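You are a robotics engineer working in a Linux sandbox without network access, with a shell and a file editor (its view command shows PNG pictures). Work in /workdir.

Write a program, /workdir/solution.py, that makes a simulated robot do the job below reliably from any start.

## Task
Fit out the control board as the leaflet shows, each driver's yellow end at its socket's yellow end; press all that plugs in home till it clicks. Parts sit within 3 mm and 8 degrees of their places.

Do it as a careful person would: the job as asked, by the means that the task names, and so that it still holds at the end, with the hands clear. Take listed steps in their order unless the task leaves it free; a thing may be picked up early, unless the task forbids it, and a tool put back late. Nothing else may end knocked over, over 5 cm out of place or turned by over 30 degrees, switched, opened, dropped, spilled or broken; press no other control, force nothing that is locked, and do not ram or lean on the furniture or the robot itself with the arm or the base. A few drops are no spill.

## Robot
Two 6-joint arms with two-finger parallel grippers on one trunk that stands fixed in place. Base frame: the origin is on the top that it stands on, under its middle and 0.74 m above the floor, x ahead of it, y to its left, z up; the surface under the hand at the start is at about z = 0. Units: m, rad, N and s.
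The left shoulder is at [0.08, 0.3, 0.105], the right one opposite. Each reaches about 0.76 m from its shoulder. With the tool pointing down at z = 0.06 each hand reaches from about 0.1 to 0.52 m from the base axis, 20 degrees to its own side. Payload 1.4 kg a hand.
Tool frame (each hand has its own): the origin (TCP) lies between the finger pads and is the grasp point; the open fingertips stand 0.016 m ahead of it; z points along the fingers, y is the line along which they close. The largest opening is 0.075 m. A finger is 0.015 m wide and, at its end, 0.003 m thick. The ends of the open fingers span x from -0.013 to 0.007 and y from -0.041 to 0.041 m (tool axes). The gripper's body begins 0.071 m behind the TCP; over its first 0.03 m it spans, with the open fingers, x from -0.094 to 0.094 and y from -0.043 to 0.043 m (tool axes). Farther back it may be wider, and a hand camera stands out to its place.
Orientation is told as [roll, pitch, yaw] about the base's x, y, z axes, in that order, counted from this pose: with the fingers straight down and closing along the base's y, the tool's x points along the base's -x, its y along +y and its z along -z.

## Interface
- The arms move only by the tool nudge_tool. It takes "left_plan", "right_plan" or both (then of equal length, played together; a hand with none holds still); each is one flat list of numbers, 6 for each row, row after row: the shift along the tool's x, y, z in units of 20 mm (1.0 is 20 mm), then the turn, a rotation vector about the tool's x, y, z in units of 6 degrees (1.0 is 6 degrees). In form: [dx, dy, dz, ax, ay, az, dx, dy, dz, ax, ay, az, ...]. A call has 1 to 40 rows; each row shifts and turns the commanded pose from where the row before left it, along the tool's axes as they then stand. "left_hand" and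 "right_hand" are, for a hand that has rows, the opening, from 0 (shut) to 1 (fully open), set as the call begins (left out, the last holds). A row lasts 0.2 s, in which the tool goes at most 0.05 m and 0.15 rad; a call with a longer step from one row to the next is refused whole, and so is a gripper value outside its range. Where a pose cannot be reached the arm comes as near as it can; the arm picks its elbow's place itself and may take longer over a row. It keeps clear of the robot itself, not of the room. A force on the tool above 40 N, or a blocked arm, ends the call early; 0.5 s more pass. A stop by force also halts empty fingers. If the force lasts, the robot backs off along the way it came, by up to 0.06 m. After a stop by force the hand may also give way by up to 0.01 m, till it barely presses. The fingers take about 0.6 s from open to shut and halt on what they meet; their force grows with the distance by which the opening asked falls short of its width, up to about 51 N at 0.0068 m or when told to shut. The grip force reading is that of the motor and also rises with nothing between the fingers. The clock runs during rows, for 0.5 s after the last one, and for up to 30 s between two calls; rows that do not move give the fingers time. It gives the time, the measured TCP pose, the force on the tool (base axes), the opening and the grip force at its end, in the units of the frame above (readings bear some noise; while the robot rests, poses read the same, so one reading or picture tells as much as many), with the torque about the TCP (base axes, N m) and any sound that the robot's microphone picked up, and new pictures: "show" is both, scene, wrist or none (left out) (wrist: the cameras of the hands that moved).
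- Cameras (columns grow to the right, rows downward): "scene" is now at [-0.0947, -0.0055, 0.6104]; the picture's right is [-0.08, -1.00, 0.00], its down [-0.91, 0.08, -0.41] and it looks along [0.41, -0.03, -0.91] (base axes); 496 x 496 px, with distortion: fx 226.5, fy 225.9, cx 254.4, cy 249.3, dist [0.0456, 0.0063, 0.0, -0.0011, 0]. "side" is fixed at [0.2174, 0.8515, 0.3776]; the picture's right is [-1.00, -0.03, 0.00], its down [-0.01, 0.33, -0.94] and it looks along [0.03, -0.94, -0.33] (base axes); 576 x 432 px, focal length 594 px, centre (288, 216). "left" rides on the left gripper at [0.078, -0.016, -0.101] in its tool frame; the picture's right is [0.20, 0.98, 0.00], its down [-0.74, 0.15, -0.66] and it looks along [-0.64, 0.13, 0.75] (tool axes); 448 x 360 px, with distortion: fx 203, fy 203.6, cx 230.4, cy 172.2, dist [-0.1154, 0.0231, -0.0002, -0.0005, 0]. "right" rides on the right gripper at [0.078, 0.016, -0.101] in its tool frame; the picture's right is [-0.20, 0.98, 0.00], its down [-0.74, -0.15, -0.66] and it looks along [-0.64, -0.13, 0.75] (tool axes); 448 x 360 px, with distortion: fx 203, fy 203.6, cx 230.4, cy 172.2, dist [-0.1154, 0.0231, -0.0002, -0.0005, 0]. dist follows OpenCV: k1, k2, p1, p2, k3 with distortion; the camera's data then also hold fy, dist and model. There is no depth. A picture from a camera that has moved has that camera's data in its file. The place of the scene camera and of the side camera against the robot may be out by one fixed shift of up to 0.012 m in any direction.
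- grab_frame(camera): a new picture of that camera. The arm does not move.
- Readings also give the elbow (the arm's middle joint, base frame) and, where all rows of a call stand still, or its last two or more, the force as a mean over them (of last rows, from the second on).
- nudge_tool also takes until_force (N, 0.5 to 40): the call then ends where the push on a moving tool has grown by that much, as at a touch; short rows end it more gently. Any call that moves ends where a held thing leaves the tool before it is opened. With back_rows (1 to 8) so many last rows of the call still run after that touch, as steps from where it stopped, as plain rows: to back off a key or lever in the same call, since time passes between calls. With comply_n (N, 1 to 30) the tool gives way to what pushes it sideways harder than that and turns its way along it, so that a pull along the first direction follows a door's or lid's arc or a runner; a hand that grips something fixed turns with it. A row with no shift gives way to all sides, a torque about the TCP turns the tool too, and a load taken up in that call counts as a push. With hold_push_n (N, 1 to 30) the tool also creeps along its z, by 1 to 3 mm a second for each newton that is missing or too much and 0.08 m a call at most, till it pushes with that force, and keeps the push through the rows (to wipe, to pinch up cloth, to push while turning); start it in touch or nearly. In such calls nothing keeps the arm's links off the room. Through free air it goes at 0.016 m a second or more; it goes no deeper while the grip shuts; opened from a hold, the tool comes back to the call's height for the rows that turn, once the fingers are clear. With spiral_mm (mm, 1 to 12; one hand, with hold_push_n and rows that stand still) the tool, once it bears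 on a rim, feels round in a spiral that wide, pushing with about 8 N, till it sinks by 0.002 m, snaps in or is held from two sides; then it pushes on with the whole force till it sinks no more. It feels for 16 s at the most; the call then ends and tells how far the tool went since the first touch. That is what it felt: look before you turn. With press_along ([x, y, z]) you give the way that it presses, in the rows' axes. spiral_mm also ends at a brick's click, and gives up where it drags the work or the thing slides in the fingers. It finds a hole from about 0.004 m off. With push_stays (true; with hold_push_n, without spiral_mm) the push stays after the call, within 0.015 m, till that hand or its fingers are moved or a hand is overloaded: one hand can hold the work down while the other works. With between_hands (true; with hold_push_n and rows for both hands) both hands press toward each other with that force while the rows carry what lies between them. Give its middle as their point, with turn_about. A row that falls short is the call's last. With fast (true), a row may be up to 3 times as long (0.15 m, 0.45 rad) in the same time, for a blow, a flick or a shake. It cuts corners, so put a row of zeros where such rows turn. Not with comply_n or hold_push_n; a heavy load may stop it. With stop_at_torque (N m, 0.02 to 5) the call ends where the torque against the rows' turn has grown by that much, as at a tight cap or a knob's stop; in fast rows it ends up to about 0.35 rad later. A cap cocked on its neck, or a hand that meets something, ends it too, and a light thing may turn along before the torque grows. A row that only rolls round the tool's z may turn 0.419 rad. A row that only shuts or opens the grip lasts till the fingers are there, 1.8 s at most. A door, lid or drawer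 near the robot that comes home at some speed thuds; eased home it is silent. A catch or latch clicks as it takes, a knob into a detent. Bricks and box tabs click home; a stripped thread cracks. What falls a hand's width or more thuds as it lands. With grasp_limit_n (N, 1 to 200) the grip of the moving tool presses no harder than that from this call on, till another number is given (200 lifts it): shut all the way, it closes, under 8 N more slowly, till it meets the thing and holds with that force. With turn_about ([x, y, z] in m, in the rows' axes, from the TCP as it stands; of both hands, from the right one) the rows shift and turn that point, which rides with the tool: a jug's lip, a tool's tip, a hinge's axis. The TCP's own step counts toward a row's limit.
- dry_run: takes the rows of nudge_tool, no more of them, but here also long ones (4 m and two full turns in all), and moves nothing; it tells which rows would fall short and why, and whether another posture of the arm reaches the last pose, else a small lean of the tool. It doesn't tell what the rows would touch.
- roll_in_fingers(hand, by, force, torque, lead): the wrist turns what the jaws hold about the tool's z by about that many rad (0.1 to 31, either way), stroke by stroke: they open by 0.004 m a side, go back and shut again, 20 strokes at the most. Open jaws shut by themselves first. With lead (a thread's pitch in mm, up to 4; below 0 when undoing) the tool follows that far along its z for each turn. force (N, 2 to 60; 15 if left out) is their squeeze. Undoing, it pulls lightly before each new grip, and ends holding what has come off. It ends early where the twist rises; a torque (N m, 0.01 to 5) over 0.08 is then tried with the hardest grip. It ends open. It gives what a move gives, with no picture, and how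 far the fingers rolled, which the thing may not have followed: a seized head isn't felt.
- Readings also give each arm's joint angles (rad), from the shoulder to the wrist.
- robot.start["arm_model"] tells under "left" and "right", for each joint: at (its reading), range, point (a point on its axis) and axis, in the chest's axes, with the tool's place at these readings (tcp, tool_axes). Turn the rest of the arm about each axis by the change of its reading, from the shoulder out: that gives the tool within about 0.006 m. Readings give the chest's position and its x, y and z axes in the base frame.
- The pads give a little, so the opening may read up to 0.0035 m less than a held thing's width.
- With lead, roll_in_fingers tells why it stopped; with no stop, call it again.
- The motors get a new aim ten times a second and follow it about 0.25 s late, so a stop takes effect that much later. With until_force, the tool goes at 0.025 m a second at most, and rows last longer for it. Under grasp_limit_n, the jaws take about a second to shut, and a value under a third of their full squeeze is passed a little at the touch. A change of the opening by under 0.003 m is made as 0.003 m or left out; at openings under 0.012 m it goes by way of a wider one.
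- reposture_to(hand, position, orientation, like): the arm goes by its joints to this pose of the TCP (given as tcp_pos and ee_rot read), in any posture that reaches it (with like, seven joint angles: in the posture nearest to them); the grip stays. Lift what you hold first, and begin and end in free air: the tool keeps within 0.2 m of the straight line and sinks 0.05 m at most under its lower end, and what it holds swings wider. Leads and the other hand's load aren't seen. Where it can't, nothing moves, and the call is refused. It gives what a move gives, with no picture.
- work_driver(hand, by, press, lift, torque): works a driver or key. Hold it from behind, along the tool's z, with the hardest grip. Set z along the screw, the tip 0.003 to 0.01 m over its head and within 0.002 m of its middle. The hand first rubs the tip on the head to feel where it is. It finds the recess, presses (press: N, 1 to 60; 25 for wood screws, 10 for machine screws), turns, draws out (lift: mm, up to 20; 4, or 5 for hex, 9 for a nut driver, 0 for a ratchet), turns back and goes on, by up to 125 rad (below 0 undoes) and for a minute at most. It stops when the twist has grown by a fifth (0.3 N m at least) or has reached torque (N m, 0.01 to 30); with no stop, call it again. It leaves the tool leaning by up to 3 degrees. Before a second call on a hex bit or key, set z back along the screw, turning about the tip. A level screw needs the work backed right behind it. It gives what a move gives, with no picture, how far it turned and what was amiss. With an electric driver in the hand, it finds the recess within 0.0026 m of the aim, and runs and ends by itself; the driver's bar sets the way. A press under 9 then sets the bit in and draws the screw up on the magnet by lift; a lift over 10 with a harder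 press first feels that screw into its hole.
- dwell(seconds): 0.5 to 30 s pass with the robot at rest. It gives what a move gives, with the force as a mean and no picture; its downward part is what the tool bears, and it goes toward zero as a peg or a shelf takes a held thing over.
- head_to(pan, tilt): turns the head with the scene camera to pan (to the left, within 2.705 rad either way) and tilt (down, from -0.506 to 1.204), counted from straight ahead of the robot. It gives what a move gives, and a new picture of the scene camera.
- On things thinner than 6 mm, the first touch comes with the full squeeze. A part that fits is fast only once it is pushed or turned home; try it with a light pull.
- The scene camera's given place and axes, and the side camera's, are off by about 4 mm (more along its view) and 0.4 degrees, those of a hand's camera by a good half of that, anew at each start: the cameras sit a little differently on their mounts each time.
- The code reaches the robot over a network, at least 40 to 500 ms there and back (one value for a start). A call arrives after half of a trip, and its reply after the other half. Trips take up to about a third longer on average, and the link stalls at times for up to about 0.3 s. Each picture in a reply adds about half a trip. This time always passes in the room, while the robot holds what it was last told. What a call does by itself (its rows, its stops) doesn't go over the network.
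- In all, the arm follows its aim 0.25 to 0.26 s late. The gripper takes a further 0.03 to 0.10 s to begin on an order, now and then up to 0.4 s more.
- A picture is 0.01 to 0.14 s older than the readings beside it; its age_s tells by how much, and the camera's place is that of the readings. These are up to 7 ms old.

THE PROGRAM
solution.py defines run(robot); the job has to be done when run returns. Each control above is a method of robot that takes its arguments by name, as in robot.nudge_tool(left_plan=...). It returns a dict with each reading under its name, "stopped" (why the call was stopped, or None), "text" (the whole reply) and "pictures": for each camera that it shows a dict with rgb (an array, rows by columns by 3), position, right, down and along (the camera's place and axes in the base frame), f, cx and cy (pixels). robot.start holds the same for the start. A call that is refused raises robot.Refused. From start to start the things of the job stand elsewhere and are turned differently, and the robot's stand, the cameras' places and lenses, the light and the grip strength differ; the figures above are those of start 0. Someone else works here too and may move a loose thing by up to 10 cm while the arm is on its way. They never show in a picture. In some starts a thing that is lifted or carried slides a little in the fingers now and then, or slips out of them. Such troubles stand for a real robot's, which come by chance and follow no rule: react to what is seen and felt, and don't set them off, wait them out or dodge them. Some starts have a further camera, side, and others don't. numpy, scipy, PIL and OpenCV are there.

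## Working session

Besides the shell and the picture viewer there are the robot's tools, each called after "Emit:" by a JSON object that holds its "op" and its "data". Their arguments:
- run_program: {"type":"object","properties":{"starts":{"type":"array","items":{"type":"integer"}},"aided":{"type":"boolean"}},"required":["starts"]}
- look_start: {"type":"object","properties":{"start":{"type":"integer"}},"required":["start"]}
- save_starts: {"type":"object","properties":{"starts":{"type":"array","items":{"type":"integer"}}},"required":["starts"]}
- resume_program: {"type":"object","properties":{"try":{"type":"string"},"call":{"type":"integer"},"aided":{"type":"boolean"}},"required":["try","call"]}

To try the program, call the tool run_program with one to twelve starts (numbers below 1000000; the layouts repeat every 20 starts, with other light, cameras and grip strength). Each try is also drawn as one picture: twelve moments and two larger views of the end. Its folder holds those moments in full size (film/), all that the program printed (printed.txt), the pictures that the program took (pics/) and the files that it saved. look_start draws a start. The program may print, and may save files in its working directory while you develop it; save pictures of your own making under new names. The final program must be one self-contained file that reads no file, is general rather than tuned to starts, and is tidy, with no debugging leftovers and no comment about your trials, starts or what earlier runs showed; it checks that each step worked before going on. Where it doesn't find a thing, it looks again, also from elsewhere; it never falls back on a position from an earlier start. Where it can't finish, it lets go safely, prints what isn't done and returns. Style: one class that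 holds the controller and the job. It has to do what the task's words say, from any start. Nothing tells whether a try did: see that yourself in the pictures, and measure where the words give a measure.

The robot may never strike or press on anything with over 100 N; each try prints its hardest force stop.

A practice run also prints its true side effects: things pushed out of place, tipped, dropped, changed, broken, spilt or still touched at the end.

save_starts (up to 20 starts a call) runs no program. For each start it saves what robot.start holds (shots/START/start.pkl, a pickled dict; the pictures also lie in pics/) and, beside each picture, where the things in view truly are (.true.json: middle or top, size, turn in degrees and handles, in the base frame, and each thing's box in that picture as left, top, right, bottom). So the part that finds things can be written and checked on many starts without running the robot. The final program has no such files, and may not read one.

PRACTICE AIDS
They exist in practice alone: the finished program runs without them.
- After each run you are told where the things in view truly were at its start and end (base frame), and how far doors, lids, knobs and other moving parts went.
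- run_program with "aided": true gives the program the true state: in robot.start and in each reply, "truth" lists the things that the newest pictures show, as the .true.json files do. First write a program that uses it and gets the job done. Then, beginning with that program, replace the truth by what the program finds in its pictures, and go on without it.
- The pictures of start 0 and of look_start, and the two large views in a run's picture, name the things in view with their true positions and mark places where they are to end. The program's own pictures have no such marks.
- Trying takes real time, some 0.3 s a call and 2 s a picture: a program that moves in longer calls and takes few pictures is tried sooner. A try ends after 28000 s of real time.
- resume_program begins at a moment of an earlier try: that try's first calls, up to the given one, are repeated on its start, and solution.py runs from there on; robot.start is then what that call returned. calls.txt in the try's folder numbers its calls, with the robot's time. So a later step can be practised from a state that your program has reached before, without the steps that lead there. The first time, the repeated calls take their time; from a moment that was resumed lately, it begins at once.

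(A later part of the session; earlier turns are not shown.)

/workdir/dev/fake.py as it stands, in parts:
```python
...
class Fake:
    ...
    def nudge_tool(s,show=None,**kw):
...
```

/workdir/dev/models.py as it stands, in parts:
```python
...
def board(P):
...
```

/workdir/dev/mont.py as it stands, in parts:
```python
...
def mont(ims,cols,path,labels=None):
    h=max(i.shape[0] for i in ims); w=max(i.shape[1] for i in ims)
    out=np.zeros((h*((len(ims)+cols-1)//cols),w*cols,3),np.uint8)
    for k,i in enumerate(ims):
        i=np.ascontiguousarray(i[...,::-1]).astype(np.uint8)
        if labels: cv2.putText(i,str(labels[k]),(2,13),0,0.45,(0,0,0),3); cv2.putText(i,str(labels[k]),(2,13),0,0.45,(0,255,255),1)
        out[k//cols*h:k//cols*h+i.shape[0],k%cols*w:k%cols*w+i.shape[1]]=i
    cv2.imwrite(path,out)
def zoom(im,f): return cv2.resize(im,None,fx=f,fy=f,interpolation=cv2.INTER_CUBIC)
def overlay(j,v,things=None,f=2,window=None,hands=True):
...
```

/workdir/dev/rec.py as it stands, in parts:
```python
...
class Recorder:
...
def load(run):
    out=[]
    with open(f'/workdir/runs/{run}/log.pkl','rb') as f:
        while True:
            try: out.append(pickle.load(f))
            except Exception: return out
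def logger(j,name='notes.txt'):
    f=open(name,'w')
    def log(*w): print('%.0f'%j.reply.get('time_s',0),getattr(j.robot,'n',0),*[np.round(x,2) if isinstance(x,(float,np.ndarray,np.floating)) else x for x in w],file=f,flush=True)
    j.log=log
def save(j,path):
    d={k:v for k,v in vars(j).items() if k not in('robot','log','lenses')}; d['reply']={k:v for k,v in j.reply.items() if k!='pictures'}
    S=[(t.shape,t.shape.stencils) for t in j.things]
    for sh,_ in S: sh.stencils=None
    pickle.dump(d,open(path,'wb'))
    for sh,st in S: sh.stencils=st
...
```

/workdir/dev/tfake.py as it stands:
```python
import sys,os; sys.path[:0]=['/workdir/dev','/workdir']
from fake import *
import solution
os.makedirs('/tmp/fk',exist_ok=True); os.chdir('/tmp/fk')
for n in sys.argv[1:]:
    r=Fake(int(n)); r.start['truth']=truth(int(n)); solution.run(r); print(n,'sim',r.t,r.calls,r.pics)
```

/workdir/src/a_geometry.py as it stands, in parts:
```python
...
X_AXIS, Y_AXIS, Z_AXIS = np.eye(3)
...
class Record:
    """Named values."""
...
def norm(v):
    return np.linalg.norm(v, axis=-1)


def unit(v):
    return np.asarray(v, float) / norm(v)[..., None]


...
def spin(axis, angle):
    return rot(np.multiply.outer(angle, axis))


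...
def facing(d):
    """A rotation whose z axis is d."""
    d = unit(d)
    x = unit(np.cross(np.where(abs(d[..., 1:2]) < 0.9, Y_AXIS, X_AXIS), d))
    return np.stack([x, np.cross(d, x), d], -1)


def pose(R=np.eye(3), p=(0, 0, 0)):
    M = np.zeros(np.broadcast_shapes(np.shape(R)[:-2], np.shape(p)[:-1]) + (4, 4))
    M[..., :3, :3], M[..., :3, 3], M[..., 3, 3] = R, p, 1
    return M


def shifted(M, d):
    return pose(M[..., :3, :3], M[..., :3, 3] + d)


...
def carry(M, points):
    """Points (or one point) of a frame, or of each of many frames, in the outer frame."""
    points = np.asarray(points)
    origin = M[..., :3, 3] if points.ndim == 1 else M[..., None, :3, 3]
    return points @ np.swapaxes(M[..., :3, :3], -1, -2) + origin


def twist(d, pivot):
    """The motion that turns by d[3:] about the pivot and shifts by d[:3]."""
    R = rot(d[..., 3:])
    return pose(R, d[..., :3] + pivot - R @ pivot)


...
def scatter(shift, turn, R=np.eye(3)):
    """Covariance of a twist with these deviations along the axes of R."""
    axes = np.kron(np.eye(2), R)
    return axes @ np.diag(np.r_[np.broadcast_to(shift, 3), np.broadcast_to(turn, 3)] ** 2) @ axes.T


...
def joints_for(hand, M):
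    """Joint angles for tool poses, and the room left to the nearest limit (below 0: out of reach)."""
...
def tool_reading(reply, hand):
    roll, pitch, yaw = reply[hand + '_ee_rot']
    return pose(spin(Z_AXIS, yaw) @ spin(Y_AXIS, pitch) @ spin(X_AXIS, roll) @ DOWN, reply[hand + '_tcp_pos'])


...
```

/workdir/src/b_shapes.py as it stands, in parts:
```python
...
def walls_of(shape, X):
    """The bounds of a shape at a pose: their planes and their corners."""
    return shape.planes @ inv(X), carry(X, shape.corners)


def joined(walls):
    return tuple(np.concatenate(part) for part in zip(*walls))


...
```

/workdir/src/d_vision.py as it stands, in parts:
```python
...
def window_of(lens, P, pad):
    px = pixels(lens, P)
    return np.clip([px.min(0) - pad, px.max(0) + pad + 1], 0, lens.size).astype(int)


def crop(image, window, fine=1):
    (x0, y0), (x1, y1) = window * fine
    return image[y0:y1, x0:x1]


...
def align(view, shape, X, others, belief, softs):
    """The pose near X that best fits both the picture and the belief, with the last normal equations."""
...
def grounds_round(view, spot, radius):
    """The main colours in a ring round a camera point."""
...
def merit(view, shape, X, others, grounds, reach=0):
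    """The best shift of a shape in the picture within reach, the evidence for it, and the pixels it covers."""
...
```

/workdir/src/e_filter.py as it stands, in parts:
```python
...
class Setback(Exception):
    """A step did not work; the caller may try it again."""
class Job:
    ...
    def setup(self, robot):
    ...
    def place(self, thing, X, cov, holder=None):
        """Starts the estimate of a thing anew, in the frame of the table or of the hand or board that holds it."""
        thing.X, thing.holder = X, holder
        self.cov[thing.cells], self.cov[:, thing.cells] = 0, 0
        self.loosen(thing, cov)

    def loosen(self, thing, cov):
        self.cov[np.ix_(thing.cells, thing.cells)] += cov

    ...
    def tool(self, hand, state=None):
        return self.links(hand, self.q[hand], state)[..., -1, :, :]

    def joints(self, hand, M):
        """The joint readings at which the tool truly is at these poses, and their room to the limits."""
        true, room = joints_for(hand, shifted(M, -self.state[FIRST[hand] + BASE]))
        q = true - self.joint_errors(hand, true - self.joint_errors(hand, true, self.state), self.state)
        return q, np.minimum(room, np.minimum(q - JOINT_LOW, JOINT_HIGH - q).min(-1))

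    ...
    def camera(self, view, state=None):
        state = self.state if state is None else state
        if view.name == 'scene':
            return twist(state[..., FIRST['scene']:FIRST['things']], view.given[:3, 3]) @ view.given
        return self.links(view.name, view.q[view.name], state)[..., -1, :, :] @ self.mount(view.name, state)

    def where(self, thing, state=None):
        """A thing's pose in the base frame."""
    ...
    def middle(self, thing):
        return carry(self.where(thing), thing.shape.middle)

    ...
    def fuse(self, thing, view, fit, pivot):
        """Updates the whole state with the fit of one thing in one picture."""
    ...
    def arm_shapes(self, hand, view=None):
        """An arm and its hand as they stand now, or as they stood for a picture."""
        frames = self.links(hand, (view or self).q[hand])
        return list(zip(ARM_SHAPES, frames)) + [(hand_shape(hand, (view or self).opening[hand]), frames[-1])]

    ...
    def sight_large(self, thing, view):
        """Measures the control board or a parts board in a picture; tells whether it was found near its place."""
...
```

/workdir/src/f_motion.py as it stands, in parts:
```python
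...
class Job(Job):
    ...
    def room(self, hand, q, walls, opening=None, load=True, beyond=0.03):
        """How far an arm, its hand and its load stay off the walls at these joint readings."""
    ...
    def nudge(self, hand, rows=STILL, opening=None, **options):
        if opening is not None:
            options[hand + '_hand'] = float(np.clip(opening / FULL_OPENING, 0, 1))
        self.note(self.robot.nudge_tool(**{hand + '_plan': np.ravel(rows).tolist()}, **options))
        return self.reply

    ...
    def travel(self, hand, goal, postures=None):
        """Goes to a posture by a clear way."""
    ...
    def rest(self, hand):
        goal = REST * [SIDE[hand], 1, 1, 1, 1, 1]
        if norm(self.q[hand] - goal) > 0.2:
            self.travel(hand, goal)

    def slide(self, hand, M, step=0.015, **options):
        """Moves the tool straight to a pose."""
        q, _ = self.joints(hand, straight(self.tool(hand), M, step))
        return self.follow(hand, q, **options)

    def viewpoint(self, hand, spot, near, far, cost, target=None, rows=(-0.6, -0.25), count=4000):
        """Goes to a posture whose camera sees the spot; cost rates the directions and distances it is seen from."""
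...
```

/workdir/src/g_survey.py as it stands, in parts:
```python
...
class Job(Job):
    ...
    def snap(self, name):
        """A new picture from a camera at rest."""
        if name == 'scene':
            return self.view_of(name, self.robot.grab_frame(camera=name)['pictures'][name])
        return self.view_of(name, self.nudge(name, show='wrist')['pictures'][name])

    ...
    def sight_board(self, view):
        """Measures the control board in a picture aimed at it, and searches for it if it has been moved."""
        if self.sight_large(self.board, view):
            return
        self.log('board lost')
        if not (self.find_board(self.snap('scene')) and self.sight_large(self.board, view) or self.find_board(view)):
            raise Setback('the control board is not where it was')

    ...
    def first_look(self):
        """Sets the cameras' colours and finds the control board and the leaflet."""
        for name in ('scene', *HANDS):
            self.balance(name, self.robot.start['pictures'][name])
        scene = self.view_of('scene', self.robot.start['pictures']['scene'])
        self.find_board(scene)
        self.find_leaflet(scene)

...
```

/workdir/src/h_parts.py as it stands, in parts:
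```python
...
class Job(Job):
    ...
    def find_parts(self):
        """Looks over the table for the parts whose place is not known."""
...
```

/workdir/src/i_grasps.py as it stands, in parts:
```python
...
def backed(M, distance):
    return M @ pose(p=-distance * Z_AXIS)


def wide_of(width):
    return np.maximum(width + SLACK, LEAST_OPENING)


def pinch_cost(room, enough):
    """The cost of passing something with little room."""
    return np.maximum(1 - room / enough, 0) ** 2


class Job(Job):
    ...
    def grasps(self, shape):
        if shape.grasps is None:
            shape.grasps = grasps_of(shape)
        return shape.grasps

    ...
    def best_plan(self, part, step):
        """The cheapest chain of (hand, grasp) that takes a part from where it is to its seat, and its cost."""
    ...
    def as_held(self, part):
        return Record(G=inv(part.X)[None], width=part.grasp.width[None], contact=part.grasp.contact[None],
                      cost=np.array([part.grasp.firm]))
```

```bash
cd /workdir; cat > src/j_handle.py <<'E'
from i_grasps import *

IN_FINGERS = scatter([0.0012, 0.0004, 0.0012], [0.025, 0.07, 0.025])
SLIPS = {None: scatter([0.004, 0.004, 0.0003], [0.03, 0.03, 0.15]), 'board': scatter([0.0015, 0.0015, 0.004], [0.1, 0.1, 0.06]),
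         **dict.fromkeys(HANDS, scatter([0.003, 0.0003, 0.003], [0.02, 0.2, 0.02]))}
SOFTS = [(1.2, 4), (0.5, 3), (0, 4)]


def support(fit, miss, cov):
    """The log likelihood of a fit, if the belief that it misses has this covariance."""
    pull, firm = fit.pull + fit.info @ miss, np.eye(6) + cov @ fit.info
    return (pull @ np.linalg.solve(firm, cov @ pull) - np.linalg.slogdet(firm)[1]) / 2


class Job(Job):
    # ------------------------------------------------------------ taking and passing a part

    def sight_part(self, part, view):
        """Measures a part in a picture; tells whether it is there, or None if the picture cannot show it."""
        belief, others, shape = self.belief(part, view), self.others(view, part), part.shape
        own, slip = belief.J[:, part.cells], SLIPS[part.holder]
        wide = Record(X=belief.X, pivot=belief.pivot, cov=belief.cov + own @ slip @ own.T)
        grounds = grounds_round(view, belief.pivot, min(1.5 * shape.radius, 0.05))
        X, _, area = merit(view, shape, belief.X, others, grounds, 12)
        if area < 80:
            return None
        fits = [align(view, shape, start, others, wide, SOFTS) for start in (belief.X, X)]
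        fits = [fit for fit in fits if fit]
        for fit in fits:
            _, fit.colour, fit.area = merit(view, shape, fit.X, others, grounds)
        fit = max(fits, key=lambda fit: fit.colour + 0.5 * fit.edges, default=None)
        if fit is None:
            return False
        miss = gap(fit.X, belief.X, belief.pivot)
        odds = support(fit, miss, wide.cov) - support(fit, miss, belief.cov)
        self.log('part', part.name, part.holder, view.name, 'area', int(area), 'colour', fit.colour / (fit.area + 1), 'edges', fit.edges / (fit.area + 1), 'cost', fit.cost, 'miss', miss * 1e3, 'odds', odds)
        if fit.colour + 0.5 * fit.edges < 0.2 * area:
            return False
        if odds > 4:
            self.loosen(part, slip)
        self.fuse(part, view, fit, belief.pivot)
        return True

    def look(self, hand, part):
        """A picture from a hand, in which the boards and a part are measured."""
        view = self.snap(hand)
        for thing in (self.board, *self.trays.values()):
            self.sight_large(thing, view)
        seen = self.sight_part(part, view)
        self.shown(view, part)
        return seen

    def settle(self, hand, M, within=0.0005, tries=4):
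        """Moves the tool straight to a pose, and makes up for what its soft joints leave."""
        for _ in range(tries):
            miss = gap(M, self.tool(hand), M[:3, 3])
            if norm(miss[:3]) + 0.02 * norm(miss[3:]) < within:
                break
            stopped = self.slide(hand, M)
            if stopped:
                raise Setback(f'the {hand} hand was stopped: {stopped}')
        miss = gap(M, self.tool(hand), M[:3, 3])
        self.log('settle', hand, _, miss * 1e3)
        return norm(miss[:3])

    def go(self, hand, M):
        q, reach = self.joints(hand, M)
        if reach < 0:
            raise Setback(f'the {hand} hand cannot reach there')
        self.travel(hand, q)

    def fingers(self, hand, opening):
        self.nudge(hand, STILL, opening)

    def take(self, hand, part, grasp):
        """Brings open fingers round a part, looking at it on the way, and shuts them."""
        depth = min(TIP[2] - carry(inv(grasp.G), part.shape.verts)[:, 2].min(), 0.025)
        self.fingers(hand, wide_of(grasp.width))
        self.go(hand, backed(self.where(part) @ grasp.G, depth + 0.03))
        for back in (depth + 0.004, depth + 0.004, 0):
            if self.look(hand, part) is False and part.holder is None:
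                part.X = None
                raise Setback(f'the {part.name} is not where it was')
            miss = self.settle(hand, backed(self.where(part) @ grasp.G, back))
        if miss > 0.003:
            raise Setback(f'the {hand} hand is held off the {part.name}')
        self.fingers(hand, 0)
        self.log('shut', hand, self.opening[hand] * 1e3, grasp.width * 1e3, self.reply[hand + '_gripper_force'])
        if not -0.0045 < self.opening[hand] - grasp.width < 0.002 or self.opening[hand] < 0.0004:
            self.fingers(hand, wide_of(grasp.width))
            raise Setback(f'the {hand} hand has missed the {part.name}')
        off = gap(inv(self.tool(hand)) @ self.where(part), inv(grasp.G), np.zeros(3))
        self.place(part, twist(off * [1, 0, 1, 0, 1, 0], np.zeros(3)) @ inv(grasp.G), IN_FINGERS, hand)
        part.grasp = grasp

    def pick(self, hand, part, grasp):
        self.rest(OTHER[hand])
        self.take(hand, part, grasp)
        self.settle(hand, shifted(self.tool(hand), 0.04 * Z_AXIS), tries=1)
        self.look(hand, part)

    def meeting(self, part, grasp, count=20000):
        """A posture for the hand that holds a part, in which the other can take it."""
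        giver, taker = part.holder, OTHER[part.holder]
        turns = facing(self.rng.normal(size=(count, 3))) @ spin(Z_AXIS, self.rng.uniform(-np.pi, np.pi, count))
        M = pose(turns, self.rng.uniform((0.2, -0.12, 0.12), (0.38, 0.12, 0.27), (count, 3)))
        N = M @ part.X @ grasp.G
        keep = (joints_for(giver, M)[1] > 0.1) & (joints_for(taker, N)[1] > 0.1)
        (a, reach_a), (b, reach_b) = (self.joints(hand, np.array([T[keep], backed(T[keep], 0.055)])) for hand, T in ((giver, M), (taker, N)))
        cost = 3 * pinch_cost(np.minimum(reach_a, reach_b).min(0), 0.35) + 0.2 * norm((a[0] - self.q[giver]) * JOINT_WEIGHTS) + 3 * M[keep, 2, 3]
        walls = self.walls(None)
        for k in np.argsort(cost)[:60]:
            if min(self.room(giver, a[:, k], walls).min(), self.room(taker, b[:, k], walls).min()) < 0.025:
                continue
            arms = [self.arm_shapes(hand, Record(q={hand: q[0, k]}, opening=self.opening))[:-1] for hand, q in ((giver, a), (taker, b))]
            if all(self.room(hand, q[:, k], joined([walls_of(*link) for link in arm])).min() > 0.025
                   for hand, q, arm in zip((taker, giver), (b, a), arms)):
                return a[0, k]
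        raise Setback('the hands find no place to meet')

    def pass_on(self, part, grasp):
        giver, taker, width = part.holder, OTHER[part.holder], part.grasp.width
        self.rest(taker)
        self.travel(giver, self.meeting(part, grasp))
        self.look(giver, part)
        self.take(taker, part, grasp)
        self.fingers(giver, wide_of(width))
        self.settle(giver, backed(self.tool(giver), 0.045), tries=1)
        for hand in (taker, giver):
            self.look(hand, part)
        self.rest(giver)

    # ------------------------------------------------------------ plugging a part in

    def tool_for(self, part, seat, lift):
        """The tool's pose that puts its part over the seat."""
        return self.board.X @ seat @ pose(p=lift * Z_AXIS) @ inv(part.X)

    def watch(self, part):
        """Brings the free hand's camera to see a held part from another side; tells whether it could."""
        hand, spot = OTHER[part.holder], self.middle(part)
        own = unit(carry(self.tool(part.holder), self.mounts[part.holder][:3, 3]) - spot)
        try:
            self.viewpoint(hand, spot, 0.11, 0.2, lambda side, far: 3 * (side @ own) ** 2 + 3 * (side[:, 2] - 0.45) ** 2 + 10 * far, part)
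        except Setback:
            return False
        return True

    def push(self, hand, way, force, **options):
        """Presses along a direction of the base frame; tells whether it clicked."""
        reply = self.nudge(hand, STILL * 10, hold_push_n=force, press_along=(way @ self.tool(hand)[:3, :3]).tolist(), **options)
        self.log('push', {k: v for k, v in reply.items() if 'sound' in k or k == 'stopped'}, [l for l in reply['text'].split('\n') if not l.startswith(('left_', 'right_', 'chest', 'head', 'time'))])
        return 'click' in reply['text']

    def seat_error(self, part, seat):
        """How a part lies against its seat, in the seat's axes."""
        return gap(inv(self.board.X @ seat) @ self.where(part), np.eye(4), np.zeros(3))

    def plug_in(self, part, seat):
        hand, plug = part.holder, part.shape.plug
        self.rest(OTHER[hand])
        self.go(hand, shifted(self.tool_for(part, seat, plug + 0.004), 0.035 * Z_AXIS))
        view = self.snap(hand)
        self.sight_board(view)
        self.sight_part(part, view)
        self.settle(hand, self.tool_for(part, seat, plug + 0.005), 0.001)
        eyes = [hand] + [OTHER[hand]] * self.watch(part)
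        for lift in (0.002, 0.0015):
            for eye in eyes:
                self.look(eye, part)
            self.log('seat error', self.seat_error(part, seat) * 1e3)
            self.settle(hand, self.tool_for(part, seat, plug + lift), 0.0004)
        clicked = self.push(hand, -(self.board.X @ seat)[:3, 2], 22, spiral_mm=3)
        self.log('seat error', self.seat_error(part, seat) * 1e3)
        for eye in eyes:
            self.look(eye, part)
        self.log('seat error', self.seat_error(part, seat) * 1e3, clicked)
        self.fingers(hand, wide_of(part.grasp.width))
        self.place(part, seat, scatter(0.0005, 0.02), 'board')
        self.settle(hand, backed(self.tool(hand), 0.035), tries=1)
        for eye in eyes:
            self.look(eye, part)
        self.log('seat error', self.seat_error(part, seat) * 1e3)
        self.rest(OTHER[hand])

    def fit(self, step):
        for _ in range(8):
            parts = [p for p in self.parts if p.shape is step.shape and p.holder != 'board' and p.X is not None]
            if not parts:
                return False
            part = max(parts, key=lambda p: p.holder is not None)
            plan = self.best_plan(part, step)
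            if not np.isfinite(plan.cost):
                return False
            self.log('PLAN', step.name, plan.cost, plan.hands, [g.cost for g in plan.grasps])
            try:
                if part.holder is None:
                    self.pick(plan.hands[0], part, plan.grasps[0])
                elif len(plan.hands) > 1:
                    self.pass_on(part, plan.grasps[1])
                else:
                    self.plug_in(part, plan.grasps[0].seat)
                    return True
            except Setback as trouble:
                self.log('SETBACK', trouble)
                return False
        return False

    def shown(self, view, part):
        pass
E
sed -i 's/cost=np.array(\[part.grasp.firm\]))/cost=np.array([part.grasp.firm]))/; s/return Record(G=G, width=width, contact=contact, cost=25 \/ area + 10 \* abs(contact\[:, 0\]) \* (shape.kind == .bridge.))/firm = 25 \/ area + 10 * abs(contact[:, 0]) * (shape.kind == '"'bridge'"')\n    return Record(G=G, width=width, contact=contact, firm=firm, cost=firm)/' src/i_grasps.py; grep -n "firm" src/i_grasps.py
cat >> dev/rec.py <<'E'
def shower(j):
    """Saves a zoomed overlay for each look."""
    import cv2; from mont import overlay,zoom; from d_vision import window_of,carry,inv,crop
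    os.makedirs('look',exist_ok=True)
    def shown(view,part):
        if part.X is None: return
        m=carry(inv(j.camera(view)),j.middle(part)); w=window_of(view.lens,m[None],45 if part.shape.radius<.05 else 180)
        if np.diff(w,axis=0).min()<10: return
        f=3 if part.shape.radius<.05 else 1
        im=np.hstack([zoom(np.clip(crop(view.rgb,w),0,255).astype(np.uint8),f),overlay(j,view,[part,j.board],f,w)])
        cv2.imwrite('look/%04d_%s.jpg'%(j.robot.n,view.name),im[...,::-1],[1,92])
    j.shown=shown
E
sed -i "s/if k not in('robot','log','lenses')/if k not in('robot','log','lenses','shown')/" dev/rec.py
cat > solution.py <<'E'
import sys; sys.path[:0]=['/workdir/dev']
from rec import *
from j_handle import *
def run(robot):
    cv2.setNumThreads(1); robot=Recorder(robot); j=Job(); j.setup(robot); logger(j); shower(j)
    j.first_look(); j.find_parts()
    for h in HANDS: j.rest(h)
    save(j,f'job_{robot.n}.pkl'); print('missing',[p.name for p in j.parts if p.X is None],'cpu',int(time.process_time()))
    for step in j.steps[:2]:
        ok=j.fit(step); print(step.name,ok)
        if not ok: break
E
time python3 dev/tfake.py 0; grep -v large /tmp/fk/notes.txt | cut -c1-220 | tail -60
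```

```text
34:    firm = 25 / area + 10 * abs(contact[:, 0]) * (shape.kind == 'bridge')
35:    return Record(G=G, width=width, contact=contact, firm=firm, cost=firm)
137:                      cost=np.array([part.grasp.firm]))
missing [] cpu 51
X driver True
Y driver True
0 sim 278.90000000000015 157 71
192 100 part driver right right area 679 colour 1.44 edges 1.62 cost 0.38 miss [ 0.08  0.04  0.13 -2.77  1.77  4.95] odds -3.27
193 101 part driver right left area 372 colour 1.04 edges 1.91 cost 0.62 miss [ 0.02  0.    0.03 -1.66 -0.86  1.85] odds -5.48
196 102 PLAN X driver 0.66 ['right'] [np.float64(0.6585356761596871)]
201 104 part driver right right area 681 colour 1.54 edges 1.57 cost 0.3 miss [-0.02  0.08 -0.2  -4.77  1.28 -1.44] odds -8.07
203 105 settle right 1 [ 0.   -0.04 -0.05 -0.15  0.13 -0.16]
204 106 part driver right right area 682 colour 1.52 edges 1.51 cost 0.37 miss [ -0.03   0.12  -0.01 -11.38   1.48   1.61] odds -8.2
204 106 seat error [-0.05 -0.04 11.02 -1.46  1.33 -1.76]
204 107 settle right 1 [ 0.   -0.01 -0.01 -0.03  0.02 -0.04]
205 108 part driver right right area 679 colour 1.52 edges 1.42 cost 0.42 miss [ -0.01   0.17  -0.14 -15.87   1.98   1.49] odds -8.25
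205 108 seat error [-0.02 -0.02  8.01 -1.23  0.9  -0.82]
206 109 settle right 1 [0. 0. 0. 0. 0. 0.]
209 110 push {'stopped': None} ['']
209 110 seat error [0.  0.  7.5 0.  0.  0. ]
210 111 part driver right right area 678 colour 1.51 edges 1.42 cost 0.42 miss [ -0.01   0.18  -0.14 -16.83   1.67   1.23] odds -8.3
210 111 seat error [-0.02 -0.01  7.5  -0.98  0.86 -0.77] False
212 113 settle right 0 [ 0.01 -0.03 -0.04 -0.11  0.09 -0.17]
213 114 part driver board right area 494 colour 1.49 edges 1.74 cost 0.43 miss [ 0.34  5.87 -2.89  3.82  3.48 -3.36] odds 34.51
213 114 seat error [-0.15 -0.85  6.51  1.08  1.67  6.77]
213 114 PLAN Y driver 2.67 ['left', 'right'] [np.float64(0.7832954494574147), np.float64(0.658019274670664)]
222 118 part driver None left area 622 colour 1.56 edges 2.34 cost 0.32 miss [-0.07  0.16  0.05  3.04  5.21 -1.84] odds -2.55
223 119 settle left 1 [ 0.   -0.   -0.   -0.01 -0.01 -0.  ]
224 120 part driver None left area 814 colour 1.6 edges 2.13 cost 0.34 miss [ 0.07  0.07 -0.09  2.22  5.31 -2.17] odds -7.71
224 120 settle left 0 [ 0.02  0.06  0.1  -1.56  0.13  0.1 ]
225 121 part driver None left area 816 colour 1.56 edges 2.16 cost 0.31 miss [ 0.04  0.03 -0.1   2.91  6.51 -1.42] odds -10.09
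226 122 settle left 1 [ 0.   -0.   -0.   -0.01 -0.01  0.01]
226 123 shut left 19.33 20.3 40
228 124 settle left 0 [ 0.   -0.   -0.01 -0.03 -0.02  0.02]
229 125 part driver left left area 873 colour 1.59 edges 1.5 cost 0.4 miss [-0.04  0.09 -0.41 -0.74  2.05  2.03] odds -3.25
229 125 PLAN Y driver 2.62 ['left', 'right'] [np.float64(0.78125), np.float64(0.6580151507518074)]
233 127 part driver left left area 875 colour 1.54 edges 1.63 cost 0.28 miss [ 0.04  0.02 -0.05 -8.96 -1.75 -1.74] odds -7.63
241 130 part driver left right area 480 colour 1.49 edges 1.4 cost 0.47 miss [ -0.13   0.09  -0.07  -3.26 -11.22 -16.91] odds -5.48
242 131 settle right 1 [-0.   -0.02 -0.02 -0.04  0.06 -0.06]
243 132 part driver left right area 610 colour 1.55 edges 1.52 cost 0.44 miss [-0.12  0.    0.11 -1.38 -2.84 -2.18] odds -5.48
243 132 settle right 0 [ 0.01  0.01  0.06 -0.12 -0.96  0.68]
243 133 part driver left right area 609 colour 1.55 edges 1.51 cost 0.44 miss [ 0.01 -0.01  0.04  0.29 -0.64  0.98] odds -8.96
244 134 settle right 1 [-0.   -0.01 -0.02 -0.05  0.05 -0.02]
245 135 shut right 13.01 14.0 40
247 137 settle left 0 [ 0.04  0.03  0.    0.04 -0.05  0.12]
248 138 part driver right right area 679 colour 1.59 edges 1.29 cost 0.46 miss [-0.01 -0.14  0.4  10.22 -0.58  0.36] odds -3.06
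249 139 part driver right left area 307 colour 1.0 edges 3.07 cost 0.34 miss [-0.07 -0.14 -0.13  0.54  6.2  -4.92] odds -4.58
253 140 PLAN Y driver 0.66 ['right'] [np.float64(0.6570474070406223)]
257 142 part driver right right area 682 colour 1.55 edges 1.56 cost 0.33 miss [-0.04 -0.02  0.07  5.16  0.09  1.77] odds -7.97
258 143 settle right 1 [ 0.01 -0.03 -0.03 -0.1   0.06 -0.11]
263 145 part driver right right area 681 colour 1.57 edges 1.51 cost 0.36 miss [  0.     0.1    0.21 -14.14   2.94   2.03] odds -8.21
264 146 part driver right left area 496 colour 1.29 edges 1.03 cost 0.51 miss [-0.03  0.05 -0.04  1.15  4.27 -6.79] odds -5.75
264 146 seat error [-0.03 -0.12 10.98 -0.57 -1.57  0.76]
264 147 settle right 1 [ 0.   -0.01 -0.01 -0.02  0.01 -0.02]
265 148 part driver right right area 680 colour 1.59 edges 1.49 cost 0.38 miss [ -0.     0.09   0.13 -11.73   2.29   2.31] odds -8.4
266 149 part driver right left area 480 colour 1.34 edges 1.21 cost 0.5 miss [ -0.14   0.01  -0.06   4.99  -3.61 -10.62] odds -6.92
266 149 seat error [-0.02  0.01  8.    0.   -0.13  0.05]
267 150 settle right 1 [ 0.   -0.   -0.   -0.01  0.01 -0.02]
270 151 push {'stopped': None} ['']
270 151 seat error [ 0.   -0.    7.5  -0.01  0.    0.02]
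271 152 part driver right right area 680 colour 1.56 edges 1.48 cost 0.37 miss [  0.     0.09   0.1  -10.31   2.14   1.62] odds -8.48
272 153 part driver right left area 478 colour 1.39 edges 1.2 cost 0.5 miss [-0.11 -0.01 -0.03  6.55 -4.09 -7.4 ] odds -7.14
272 153 seat error [-0.01 -0.    7.5   0.08  0.46 -0.27] False
274 155 settle right 0 [ 0.02 -0.02 -0.02 -0.07  0.04 -0.1 ]
275 156 part driver board right area 497 colour 1.49 edges 1.79 cost 0.36 miss [ 0.35  5.95 -3.09 -0.08  3.63 -3.1 ] odds 35.64
276 157 part driver board left area 640 colour 1.39 edges 1.19 cost 0.49 miss [ -1.02  -0.55  -0.67   4.   -14.51  -4.96] odds -5.79
276 157 seat error [-0.04 -0.    7.52 -0.36  4.72  3.86]
real	1m7.752s
user	1m7.538s
sys	0m0.164s
```

Emit:
{"op": "run_program", "data": {"starts": [0,3]}}

```text
start 0: the program ran to its end; ended at 415 s after 211 calls; force stops 0; side effects: none; picture: runs/013_start0/film.png
truly, at the start (base frame, m): control board middle [0.248, -0.03, 0.03], turned 163.0 degrees; fan bridge middle [0.382, -0.28, 0.029], turned -72.0 degrees; axis driver module middle [0.199, 0.319, 0.017], turned 88.0 degrees; axis driver module middle [0.347, 0.221, 0.017], turned -110.0 degrees; axis driver module middle [0.188, 0.164, 0.017], turned 136.0 degrees; axis driver module middle [0.232, 0.29, 0.017], turned 90.0 degrees; extruder driver module middle [0.35, 0.343, 0.017], turned -101.0 degrees; blade fuse middle [0.222, -0.245, 0.011], turned 73.0 degrees; blade fuse middle [0.296, -0.297, 0.011], turned 169.0 degrees; blade fuse middle [0.228, -0.191, 0.011], turned -109.0 degrees; bed relay middle [0.405, 0.246, 0.023], turned 2.0 degrees; radio card middle [0.348, 0.187, 0.033], turned -95.0 degrees; memory stick middle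 [0.237, -0.385, 0.02], turned -90.0 degrees; parts board middle [0.295, -0.305, 0.01], turned -90.0 degrees; parts board middle [0.293, 0.248, 0.01], turned -95.0 degrees; leaflet middle [0.565, -0.043, 0.133], turned -91.0 degrees
truly, at the end (base frame, m): control board middle [0.248, -0.03, 0.03], turned 163.0 degrees; fan bridge middle [0.382, -0.28, 0.029], turned -72.0 degrees; axis driver module middle [0.274, -0.066, 0.059], turned 164.0 degrees; axis driver module middle [0.347, 0.221, 0.017], turned -110.0 degrees; axis driver module middle [0.188, 0.164, 0.017], turned 136.0 degrees; axis driver module middle [0.309, -0.076, 0.06], turned 162.0 degrees; extruder driver module middle [0.35, 0.343, 0.017], turned -101.0 degrees; blade fuse middle [0.222, -0.245, 0.011], turned 73.0 degrees; blade fuse middle [0.296, -0.297, 0.011], turned 169.0 degrees; blade fuse middle [0.228, -0.191, 0.011], turned -109.0 degrees; bed relay middle [0.406, 0.246, 0.023], turned 2.0 degrees; radio card middle [0.348, 0.187, 0.033], turned -95.0 degrees; memory stick middle [0.237, -0.385, 0.02], turned -90.0 degrees; parts board middle [0.293, 0.248, 0.01], turned -95.0 degrees; parts board middle [0.295, -0.305, 0.01], turned -90.0 degrees; leaflet middle [0.565, -0.043, 0.133], turned -91.0 degrees
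missing [] cpu 49
X driver True
Y driver True

start 3: the program ran to its end; ended at 572 s after 287 calls; force stops 0; side effects: none; picture: runs/013_start3/film.png
truly, at the start (base frame, m): control board middle [0.415, 0.135, 0.03], turned -90.0 degrees; fan bridge middle [0.494, -0.202, 0.025], turned -50.0 degrees; axis driver module middle [0.268, 0.553, 0.008], turned 19.0 degrees; axis driver module middle [0.45, 0.487, 0.017], turned -142.0 degrees; axis driver module middle [0.342, 0.435, 0.017], turned 60.0 degrees; axis driver module middle [0.381, 0.357, 0.017], turned 67.0 degrees; extruder driver module middle [0.262, 0.403, 0.011], turned 179.0 degrees; blade fuse middle [0.346, -0.021, 0.006], turned 90.0 degrees; blade fuse middle [0.356, -0.182, 0.011], turned 7.0 degrees; blade fuse middle [0.319, -0.098, 0.011], turned 139.0 degrees; bed relay middle [0.507, 0.403, 0.023], turned 2.0 degrees; radio card middle [0.449, 0.345, 0.033], turned -94.0 degrees; memory stick middle [0.337, -0.235, 0.02], turned -90.0 degrees; parts board middle [0.395, -0.155, 0.01], turned -90.0 degrees; parts board middle [0.393, 0.404, 0.01], turned -94.0 degrees
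truly, at the end (base frame, m): control board middle [0.415, 0.135, 0.03], turned -90.0 degrees; fan bridge middle [0.494, -0.202, 0.025], turned -50.0 degrees; axis driver module middle [0.441, 0.17, 0.059], turned -89.0 degrees; axis driver module middle [0.45, 0.487, 0.017], turned -142.0 degrees; axis driver module middle [0.441, 0.207, 0.06], turned -89.0 degrees; axis driver module middle [0.433, 0.388, 0.017], turned 71.0 degrees; extruder driver module middle [0.262, 0.403, 0.011], turned 179.0 degrees; blade fuse middle [0.346, -0.021, 0.006], turned 90.0 degrees; blade fuse middle [0.356, -0.182, 0.011], turned 7.0 degrees; blade fuse middle [0.319, -0.098, 0.011], turned 139.0 degrees; bed relay middle [0.507, 0.403, 0.023], turned 2.0 degrees; radio card middle [0.449, 0.345, 0.033], turned -94.0 degrees; memory stick middle [0.337, -0.235, 0.02], turned -90.0 degrees; leaflet middle [0.666, 0.17, 0.133], turned -92.0 degrees; parts board middle [0.393, 0.404, 0.01], turned -94.0 degrees; parts board middle [0.395, -0.155, 0.01], turned -90.0 degrees
missing ['driver'] cpu 57
X driver True
Y driver True
```

```bash
cd /workdir; grep -v " large " runs/013_start0/notes.txt | sed -n '/PLAN/,$p' | sed 's/part driver//; s/  */ /g' | cut -c1-420 | head -50
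```

```text
207 75 PLAN X driver 2.11 ['left', 'right'] [np.float64(0.2909319946079044), np.float64(0.6580458385877503)]
214 78 None left area 654 colour 1.22 edges 0.68 cost 1.09 miss [ 0.81 -0.72 -0.29 -3.52 -64.58 -12.37] odds -1.89
218 82 settle left 3 [ 0.09 -0.13 0.44 2.41 1.17 1.8 ]
219 83 None left area 874 colour 1.18 edges 0.13 cost 1.14 miss [ -0.43 -0.03 0.24 5.88 -45.9 -2.17] odds -6.61
223 87 settle left 3 [-1.02 0.12 0.36 3.96 -0.26 -1.38]
224 88 None left area 869 colour 1.23 edges 0.09 cost 1.21 miss [-0.24 -0.18 0.07 -3.82 -9.2 -1.46] odds -7.59
228 92 settle left 3 [ 0.74 -0.53 0.7 -3.05 -4.98 2.3 ]
229 93 shut left 19.5 20.3 50.5
230 94 settle left 0 [-0.28 -0.21 3.07 -1.28 1.6 -0.15]
231 95 left left area 1026 colour 0.99 edges 0.34 cost 1.09 miss [ -0.07 1.02 1.22 11.72 -2.51 -25.5 ] odds -2.43
231 95 PLAN X driver 2.27 ['left', 'right'] [np.float64(0.29069767441860467), np.float64(0.658068600177097)]
237 97 left left area 1007 colour 0.88 edges 0.51 cost 1.05 miss [ 0.01 -0.08 0.94 -3.93 -5.49 -3.97] odds -7.08
243 100 left right area 413 colour 0.88 edges 0.45 cost 1.96 miss [ 1.53 0.17 -0.39 12.59 10.13 38.18] odds -2.82
247 103 settle right 3 [-0.25 -0.12 -0.03 -2.45 -1.01 -1.58]
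248 104 left right area 547 colour 0.81 edges 0.17 cost 1.95 miss [ 0.37 -0.1 0.18 2.64 -13.91 6.52] odds -4.36
251 108 settle right 3 [ 0.74 0.39 -0.71 -1.32 -0.29 3.36]
252 109 left right area 546 colour 0.83 edges 0.13 cost 2.13 miss [ 0.05 0.26 -0.13 7.08 2.73 11.05] odds -4.9
256 113 settle right 3 [-0.63 0.22 0.96 4.34 -2.01 1.07]
256 114 shut right 12.9 14.0 51.2
259 116 settle left 0 [-1.11 1.14 1.34 3.48 -3.96 -2.63]
260 117 right right area 743 colour 0.48 edges 0.16 cost 1.63 miss [ 0.09 0.54 2.05 63.07 -6.35 -13.75] odds -1.91
261 118 right left area 328 colour 0.16 edges 1.42 cost 1.19 miss [ -0.08 1.16 2.07 7.59 -33.62 30.24] odds 0.34
264 119 PLAN X driver 0.68 ['right'] [np.float64(0.6771554239727731)]
268 121 right right area 712 colour 0.82 edges 0.04 cost 1.21 miss [ -0.1 -0.77 -0.63 92.06 -25.8 -6.49] odds 0.03
271 123 settle right 2 [ 0.64 0.2 -0.13 1.38 -1.81 -4.34]
275 125 right right area 698 colour 0.9 edges -0.14 cost 1.19 miss [ -0.21 -0.92 -0.85 127.29 -26.62 -11.94] odds -0.26
277 126 right left area 557 colour 0.54 edges 0.46 cost 1.06 miss [-0.73 -0.41 -0.03 -5.21 13.22 41.85] odds -3.37
277 126 seat error [ 0.73 1.36 12.06 -0.08 1.65 2.09]
281 130 settle right 3 [-0.35 -0.11 0.33 -0.27 -1.03 -0.99]
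281 131 right right area 706 colour 0.96 edges -0.15 cost 1.23 miss [ -0.15 -1. -0.23 117.8 -20.82 -8.22] odds -0.81
283 132 right left area 521 colour 0.53 edges 0.49 cost 1.1 miss [ 0.2 -0.04 0.01 -6.01 8.97 19.76] odds -6.56
283 132 seat error [-0.39 -0.27 7.54 2.21 -0.17 -0.22]
286 136 settle right 3 [-0.58 0.22 -0.26 1.2 -0.57 0.22]
304 137 push {'stopped': None} ["right joints allow a turn about the tool's z of: [2.793, -1.571]", 'the right tool went since the first touch: [-0.0003, 0.0, -0.0016]']
304 137 seat error [ 1.17 -1.13 2.71 17.65 7.37 -19.52]
305 138 right right area 698 colour 0.87 edges -0.22 cost 1.21 miss [ -0.23 -0.75 -1.27 118.24 -23.67 -10.89] odds -1.16
306 139 right left area 472 colour 0.65 edges 0.64 cost 0.89 miss [-0.51 0. -0.05 -5.24 3.54 11.01] odds -4.76
306 139 seat error [ -0.1 0.04 3.5 20.88 10.9 -25.71] False
309 141 settle right 0 [-0. -2.53 4.57 -0.71 -1.65 -8.07]
310 142 board right area 685 colour 1.28 edges 0.04 cost 1.45 miss [-0.15 2.92 -1.78 -1.7 -2.72 30.38] odds 5.05
312 143 board left area 624 colour 0.77 edges 0.57 cost 0.82 miss [ -0.1 -0.15 -0. -17.12 -7.27 -15.04] odds -5.52
312 143 seat error [ -0.28 0.16 3.44 -2.65 -21.19 -14.02]
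315 144 PLAN Y driver 2.67 ['left', 'right'] [np.float64(0.8354887177931825), np.float64(0.6583313878714954)]
325 148 None left area 609 colour 1.17 edges 0.69 cost 1.1 miss [ 1.35 -0.4 -0.19 -0.96 -32.98 1.43] odds -2.23
329 152 settle left 3 [ 0.9 0.3 0.79 0.26 -2.1 -3.37]
330 153 None left area 882 colour 1.11 edges 0.23 cost 1.1 miss [ -0.46 -0.14 0.43 10.6 -43.63 5.16] odds -6.44
334 157 settle left 3 [-0.32 -0.49 0.29 3.78 0.3 7.05]
334 158 None left area 866 colour 1.2 edges 0.23 cost 1.2 miss [-0.26 0.08 0.25 -7.22 -5.71 4.62] odds -7.56
338 162 settle left 3 [ 0.22 0.03 -0.99 -2.86 2.2 -1.63]
339 163 shut left 19.2 20.3 50.8
```

```bash
cd /workdir; python3 - <<'E'
import sys; sys.path[:0]=['dev']
from rec import *
for run in ('013_start0','013_start3'):
  L=load(run)
  for k,(n,kw,r) in enumerate(L):
    if 'hold_push_n' in kw:
        for q in (k-1,k,k+1):
            r=L[q][2]; print(q,r['time_s'],r['right_tcp_pos'],r['right_contact_force'],r.get('right_mean force'),r['right_gripper_width'])
        if run[-1]=='0' and k<150: print(L[k][2]['text']); print([x for x in L[k][2]])
E
grep "push\|seat" runs/013_start*/notes.txt | cut -c1-260 | sed 's/"right joints allow[^"]*"//' | grep -A2 push
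cd runs/013_start0/look; ls; python3 - <<'E'
import sys; sys.path[:0]=['/workdir/dev']
from mont import *
import glob
fs=sorted(glob.glob('*.jpg'))[:18]
fs=[f for f in fs if int(f[:4]) in (88,95,109,117,118,131,132,139)]
mont([cv2.imread(f)[...,::-1] for f in fs],2,'/workdir/v/a.png',fs)
E
```

```text
136 286.5 [0.3073, -0.0778, 0.0828] [2.5, 0.2, 0.3] None 0.0129
137 304.1 [0.3057, -0.0757, 0.0777] [-2.0, -5.4, 9.5] [-1.51, -2.31, 9.04] 0.0129
138 305.0 [0.3057, -0.0757, 0.0777] [-2.3, -4.0, 9.4] [-1.88, -4.27, 9.13] 0.0129
time_s: 304.1
left_tcp_pos: [0.307, 0.022, 0.1014]
left_ee_rot: [-1.276, -0.394, 0.358]
left_contact_force: [0.8, 0.0, 0.1]
left_mean force: [0.2, 0.05, 0.25]
left_wrist_torque: [0.02, -0.02, -0.03]
left_gripper_width: 0.0263
left_gripper_force: 0.0
left_joint angles: [0.52, -0.079, 0.0, 2.695, -0.724, 1.018, 0.988]
left_elbow: [0.0588, 0.3, 0.3679]
right_tcp_pos: [0.3057, -0.0757, 0.0777]
right_ee_rot: [0.04, -0.323, 1.25]
right_contact_force: [-2.0, -5.4, 9.5]
right_mean force: [-1.51, -2.31, 9.04]
right_wrist_torque: [0.02, 0.01, 0.05]
right_gripper_width: 0.0129
right_gripper_force: 51.2
right_joint angles: [0.705, 0.15, 0.0, 1.841, 0.892, 1.37, -0.525]
right_elbow: [0.1051, -0.2611, 0.3659]
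right joints allow a turn about the tool's z of: [2.793, -1.571]
the right tool went since the first touch: [-0.0003, 0.0, -0.0016]
chest position: [0.0, 0.0003, 0.1051]
chest axes: [[1.0, 0.0, 0.0001], [0.0, 1.0, 0.0], [-0.0001, 0.0, 1.0]]
head pan, tilt: [-0.084, 1.143]
['stopped', 'text', 'time_s', 'left_tcp_pos', 'left_ee_rot', 'left_contact_force', 'left_mean force', 'left_wrist_torque', 'left_gripper_width', 'left_gripper_force', 'left_joint angles', 'left_elbow', 'right_tcp_pos', 'right_ee_rot', 'right_contact_force', 'right_mean force', 'right_wrist_torque', 'right_gripper_width', 'right_gripper_force', 'right_joint angles', 'right_elbow', "right joints allow a turn about the tool's z of", 'the right tool went since the first touch', 'chest position', 'chest axes', 'head pan, tilt', 'pictures']
206 393.0 [0.273, -0.0622, 0.0845] [-2.1, -1.8, -1.2] None 0.0128
207 410.4 [0.272, -0.0617, 0.08] [-2.5, -1.1, 8.5] [-0.63, -0.69, 9.58] 0.0128
208 411.3 [0.272, -0.0617, 0.08] [-1.4, -1.4, 8.5] [-1.74, -1.23, 8.62] 0.0128
186 393.6 [0.3846, 0.1578, 0.116] [0.3, -1.4, 0.2] None 0.0214
187 411.0 [0.3846, 0.1581, 0.116] [-0.1, -0.7, -0.9] [-0.29, -1.03, -0.16] 0.0214
188 411.8 [0.3847, 0.158, 0.116] [0.0, -0.9, 0.9] [-0.22, -1.24, -0.08] 0.0214
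279 540.6 [0.42, 0.1058, 0.113] [0.0, -0.3, 0.8] None 0.0214
280 558.4 [0.42, 0.1061, 0.1132] [0.1, 0.4, 1.4] [-0.15, -0.45, 0.27] 0.0214
281 559.1 [0.42, 0.1061, 0.1132] [-0.5, 0.0, -0.4] [0.24, -0.27, 0.01] 0.0214
runs/013_start0/notes.txt:304 137 push {'stopped': None} [, 'the right tool went since the first touch: [-0.0003, 0.0, -0.0016]']
runs/013_start0/notes.txt:304 137 seat error [  1.17  -1.13   2.71  17.65   7.37 -19.52]
runs/013_start0/notes.txt:306 139 seat error [ -0.1    0.04   3.5   20.88  10.9  -25.71] False
--
runs/013_start0/notes.txt:410 207 push {'stopped': None} [, 'the right tool went since the first touch: [-0.0004, -0.0005, -0.0024]']
runs/013_start0/notes.txt:410 207 seat error [  0.73  -0.3    1.72 -15.48   8.82  -4.18]
runs/013_start0/notes.txt:411 208 seat error [ -0.     0.11   2.02 -13.49  12.1   -8.59] False
--
runs/013_start3/notes.txt:411 187 push {'stopped': None} ["left joints allow a turn about the tool's z of: [3.84, -0.349]", 'the left tool went since the first touch: [0.0003, 0.0009, -0.0023]']
runs/013_start3/notes.txt:411 187 seat error [ -1.59   1.31   0.87   5.34 -23.85  11.14]
runs/013_start3/notes.txt:413 189 seat error [ 1.54  1.09  7.21  1.62 20.87  8.47] False
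--
runs/013_start3/notes.txt:558 280 push {'stopped': None} ["left joints allow a turn about the tool's z of: [4.014, -0.175]", 'the left tool went since the first touch: [-0.0002, 0.0, -0.0028]']
runs/013_start3/notes.txt:558 280 seat error [ 2.07  0.54  0.72 41.31 -3.79  8.27]
runs/013_start3/notes.txt:561 282 seat error [ 0.61  0.67  2.3  47.69 -3.42  5.26] False
0078_left.jpg
0083_left.jpg
0088_left.jpg
0095_left.jpg
0097_left.jpg
0100_right.jpg
0104_right.jpg
0109_right.jpg
0117_right.jpg
0118_left.jpg
0125_right.jpg
0126_left.jpg
0131_right.jpg
0132_left.jpg
0138_right.jpg
0139_left.jpg
0142_right.jpg
0143_left.jpg
0148_left.jpg
0153_left.jpg
0158_left.jpg
0165_left.jpg
0167_left.jpg
0170_right.jpg
0175_right.jpg
0180_right.jpg
0188_right.jpg
0189_left.jpg
0197_right.jpg
0202_right.jpg
0208_right.jpg
0211_right.jpg
```

View /workdir/v/a.png

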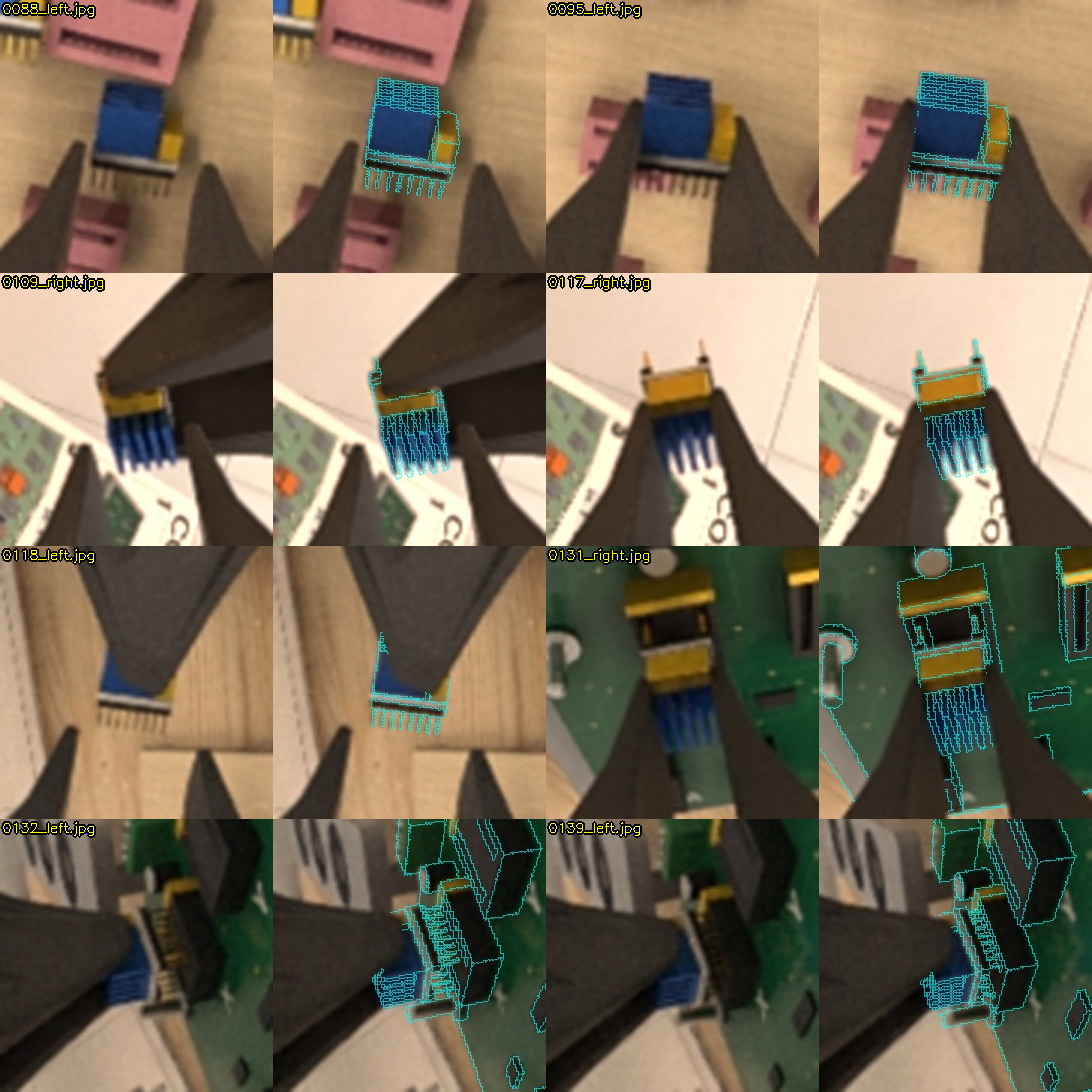

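```bash
cd /workdir; cp solution.py dev/sol_main.py; cat > solution.py <<'E'
import sys; sys.path[:0]=['/workdir/dev']
from rec import *
from a_geometry import *
def run(robot):
    robot=Recorder(robot); r=robot.start; h='right'
    def rep(tag,r):
        ex=[l for l in r['text'].split('\n') if not l.startswith(('left','right_','right j','chest','head','time','truth'))]
        print(tag,r['time_s'],r[h+'_tcp_pos'],r.get(h+'_mean force'),r['stopped'],[e[:150] for e in ex],[(t['centre'],t['tilt'],t['foot_top_z']) for t in r.get('truth',[]) if 'driver' in t['name'] and t['centre'][2]>.04])
    way=(-Z_AXIS@tool_reading(r,h)[:3,:3]).tolist()
    rep('0',robot.nudge_tool(right_plan=[0]*6,show='wrist'))
    for f in (12,17,22,28):
        rep(f,robot.nudge_tool(right_plan=[0]*60,hold_push_n=f,press_along=way,show='wrist'))
    rep('open',robot.nudge_tool(right_plan=[0]*6,right_hand=.3,show='wrist'))
    rep('back',robot.nudge_tool(right_plan=[0,0,-1,0,0,0]*2,show='wrist'))
E
```

```text
(no output)
```

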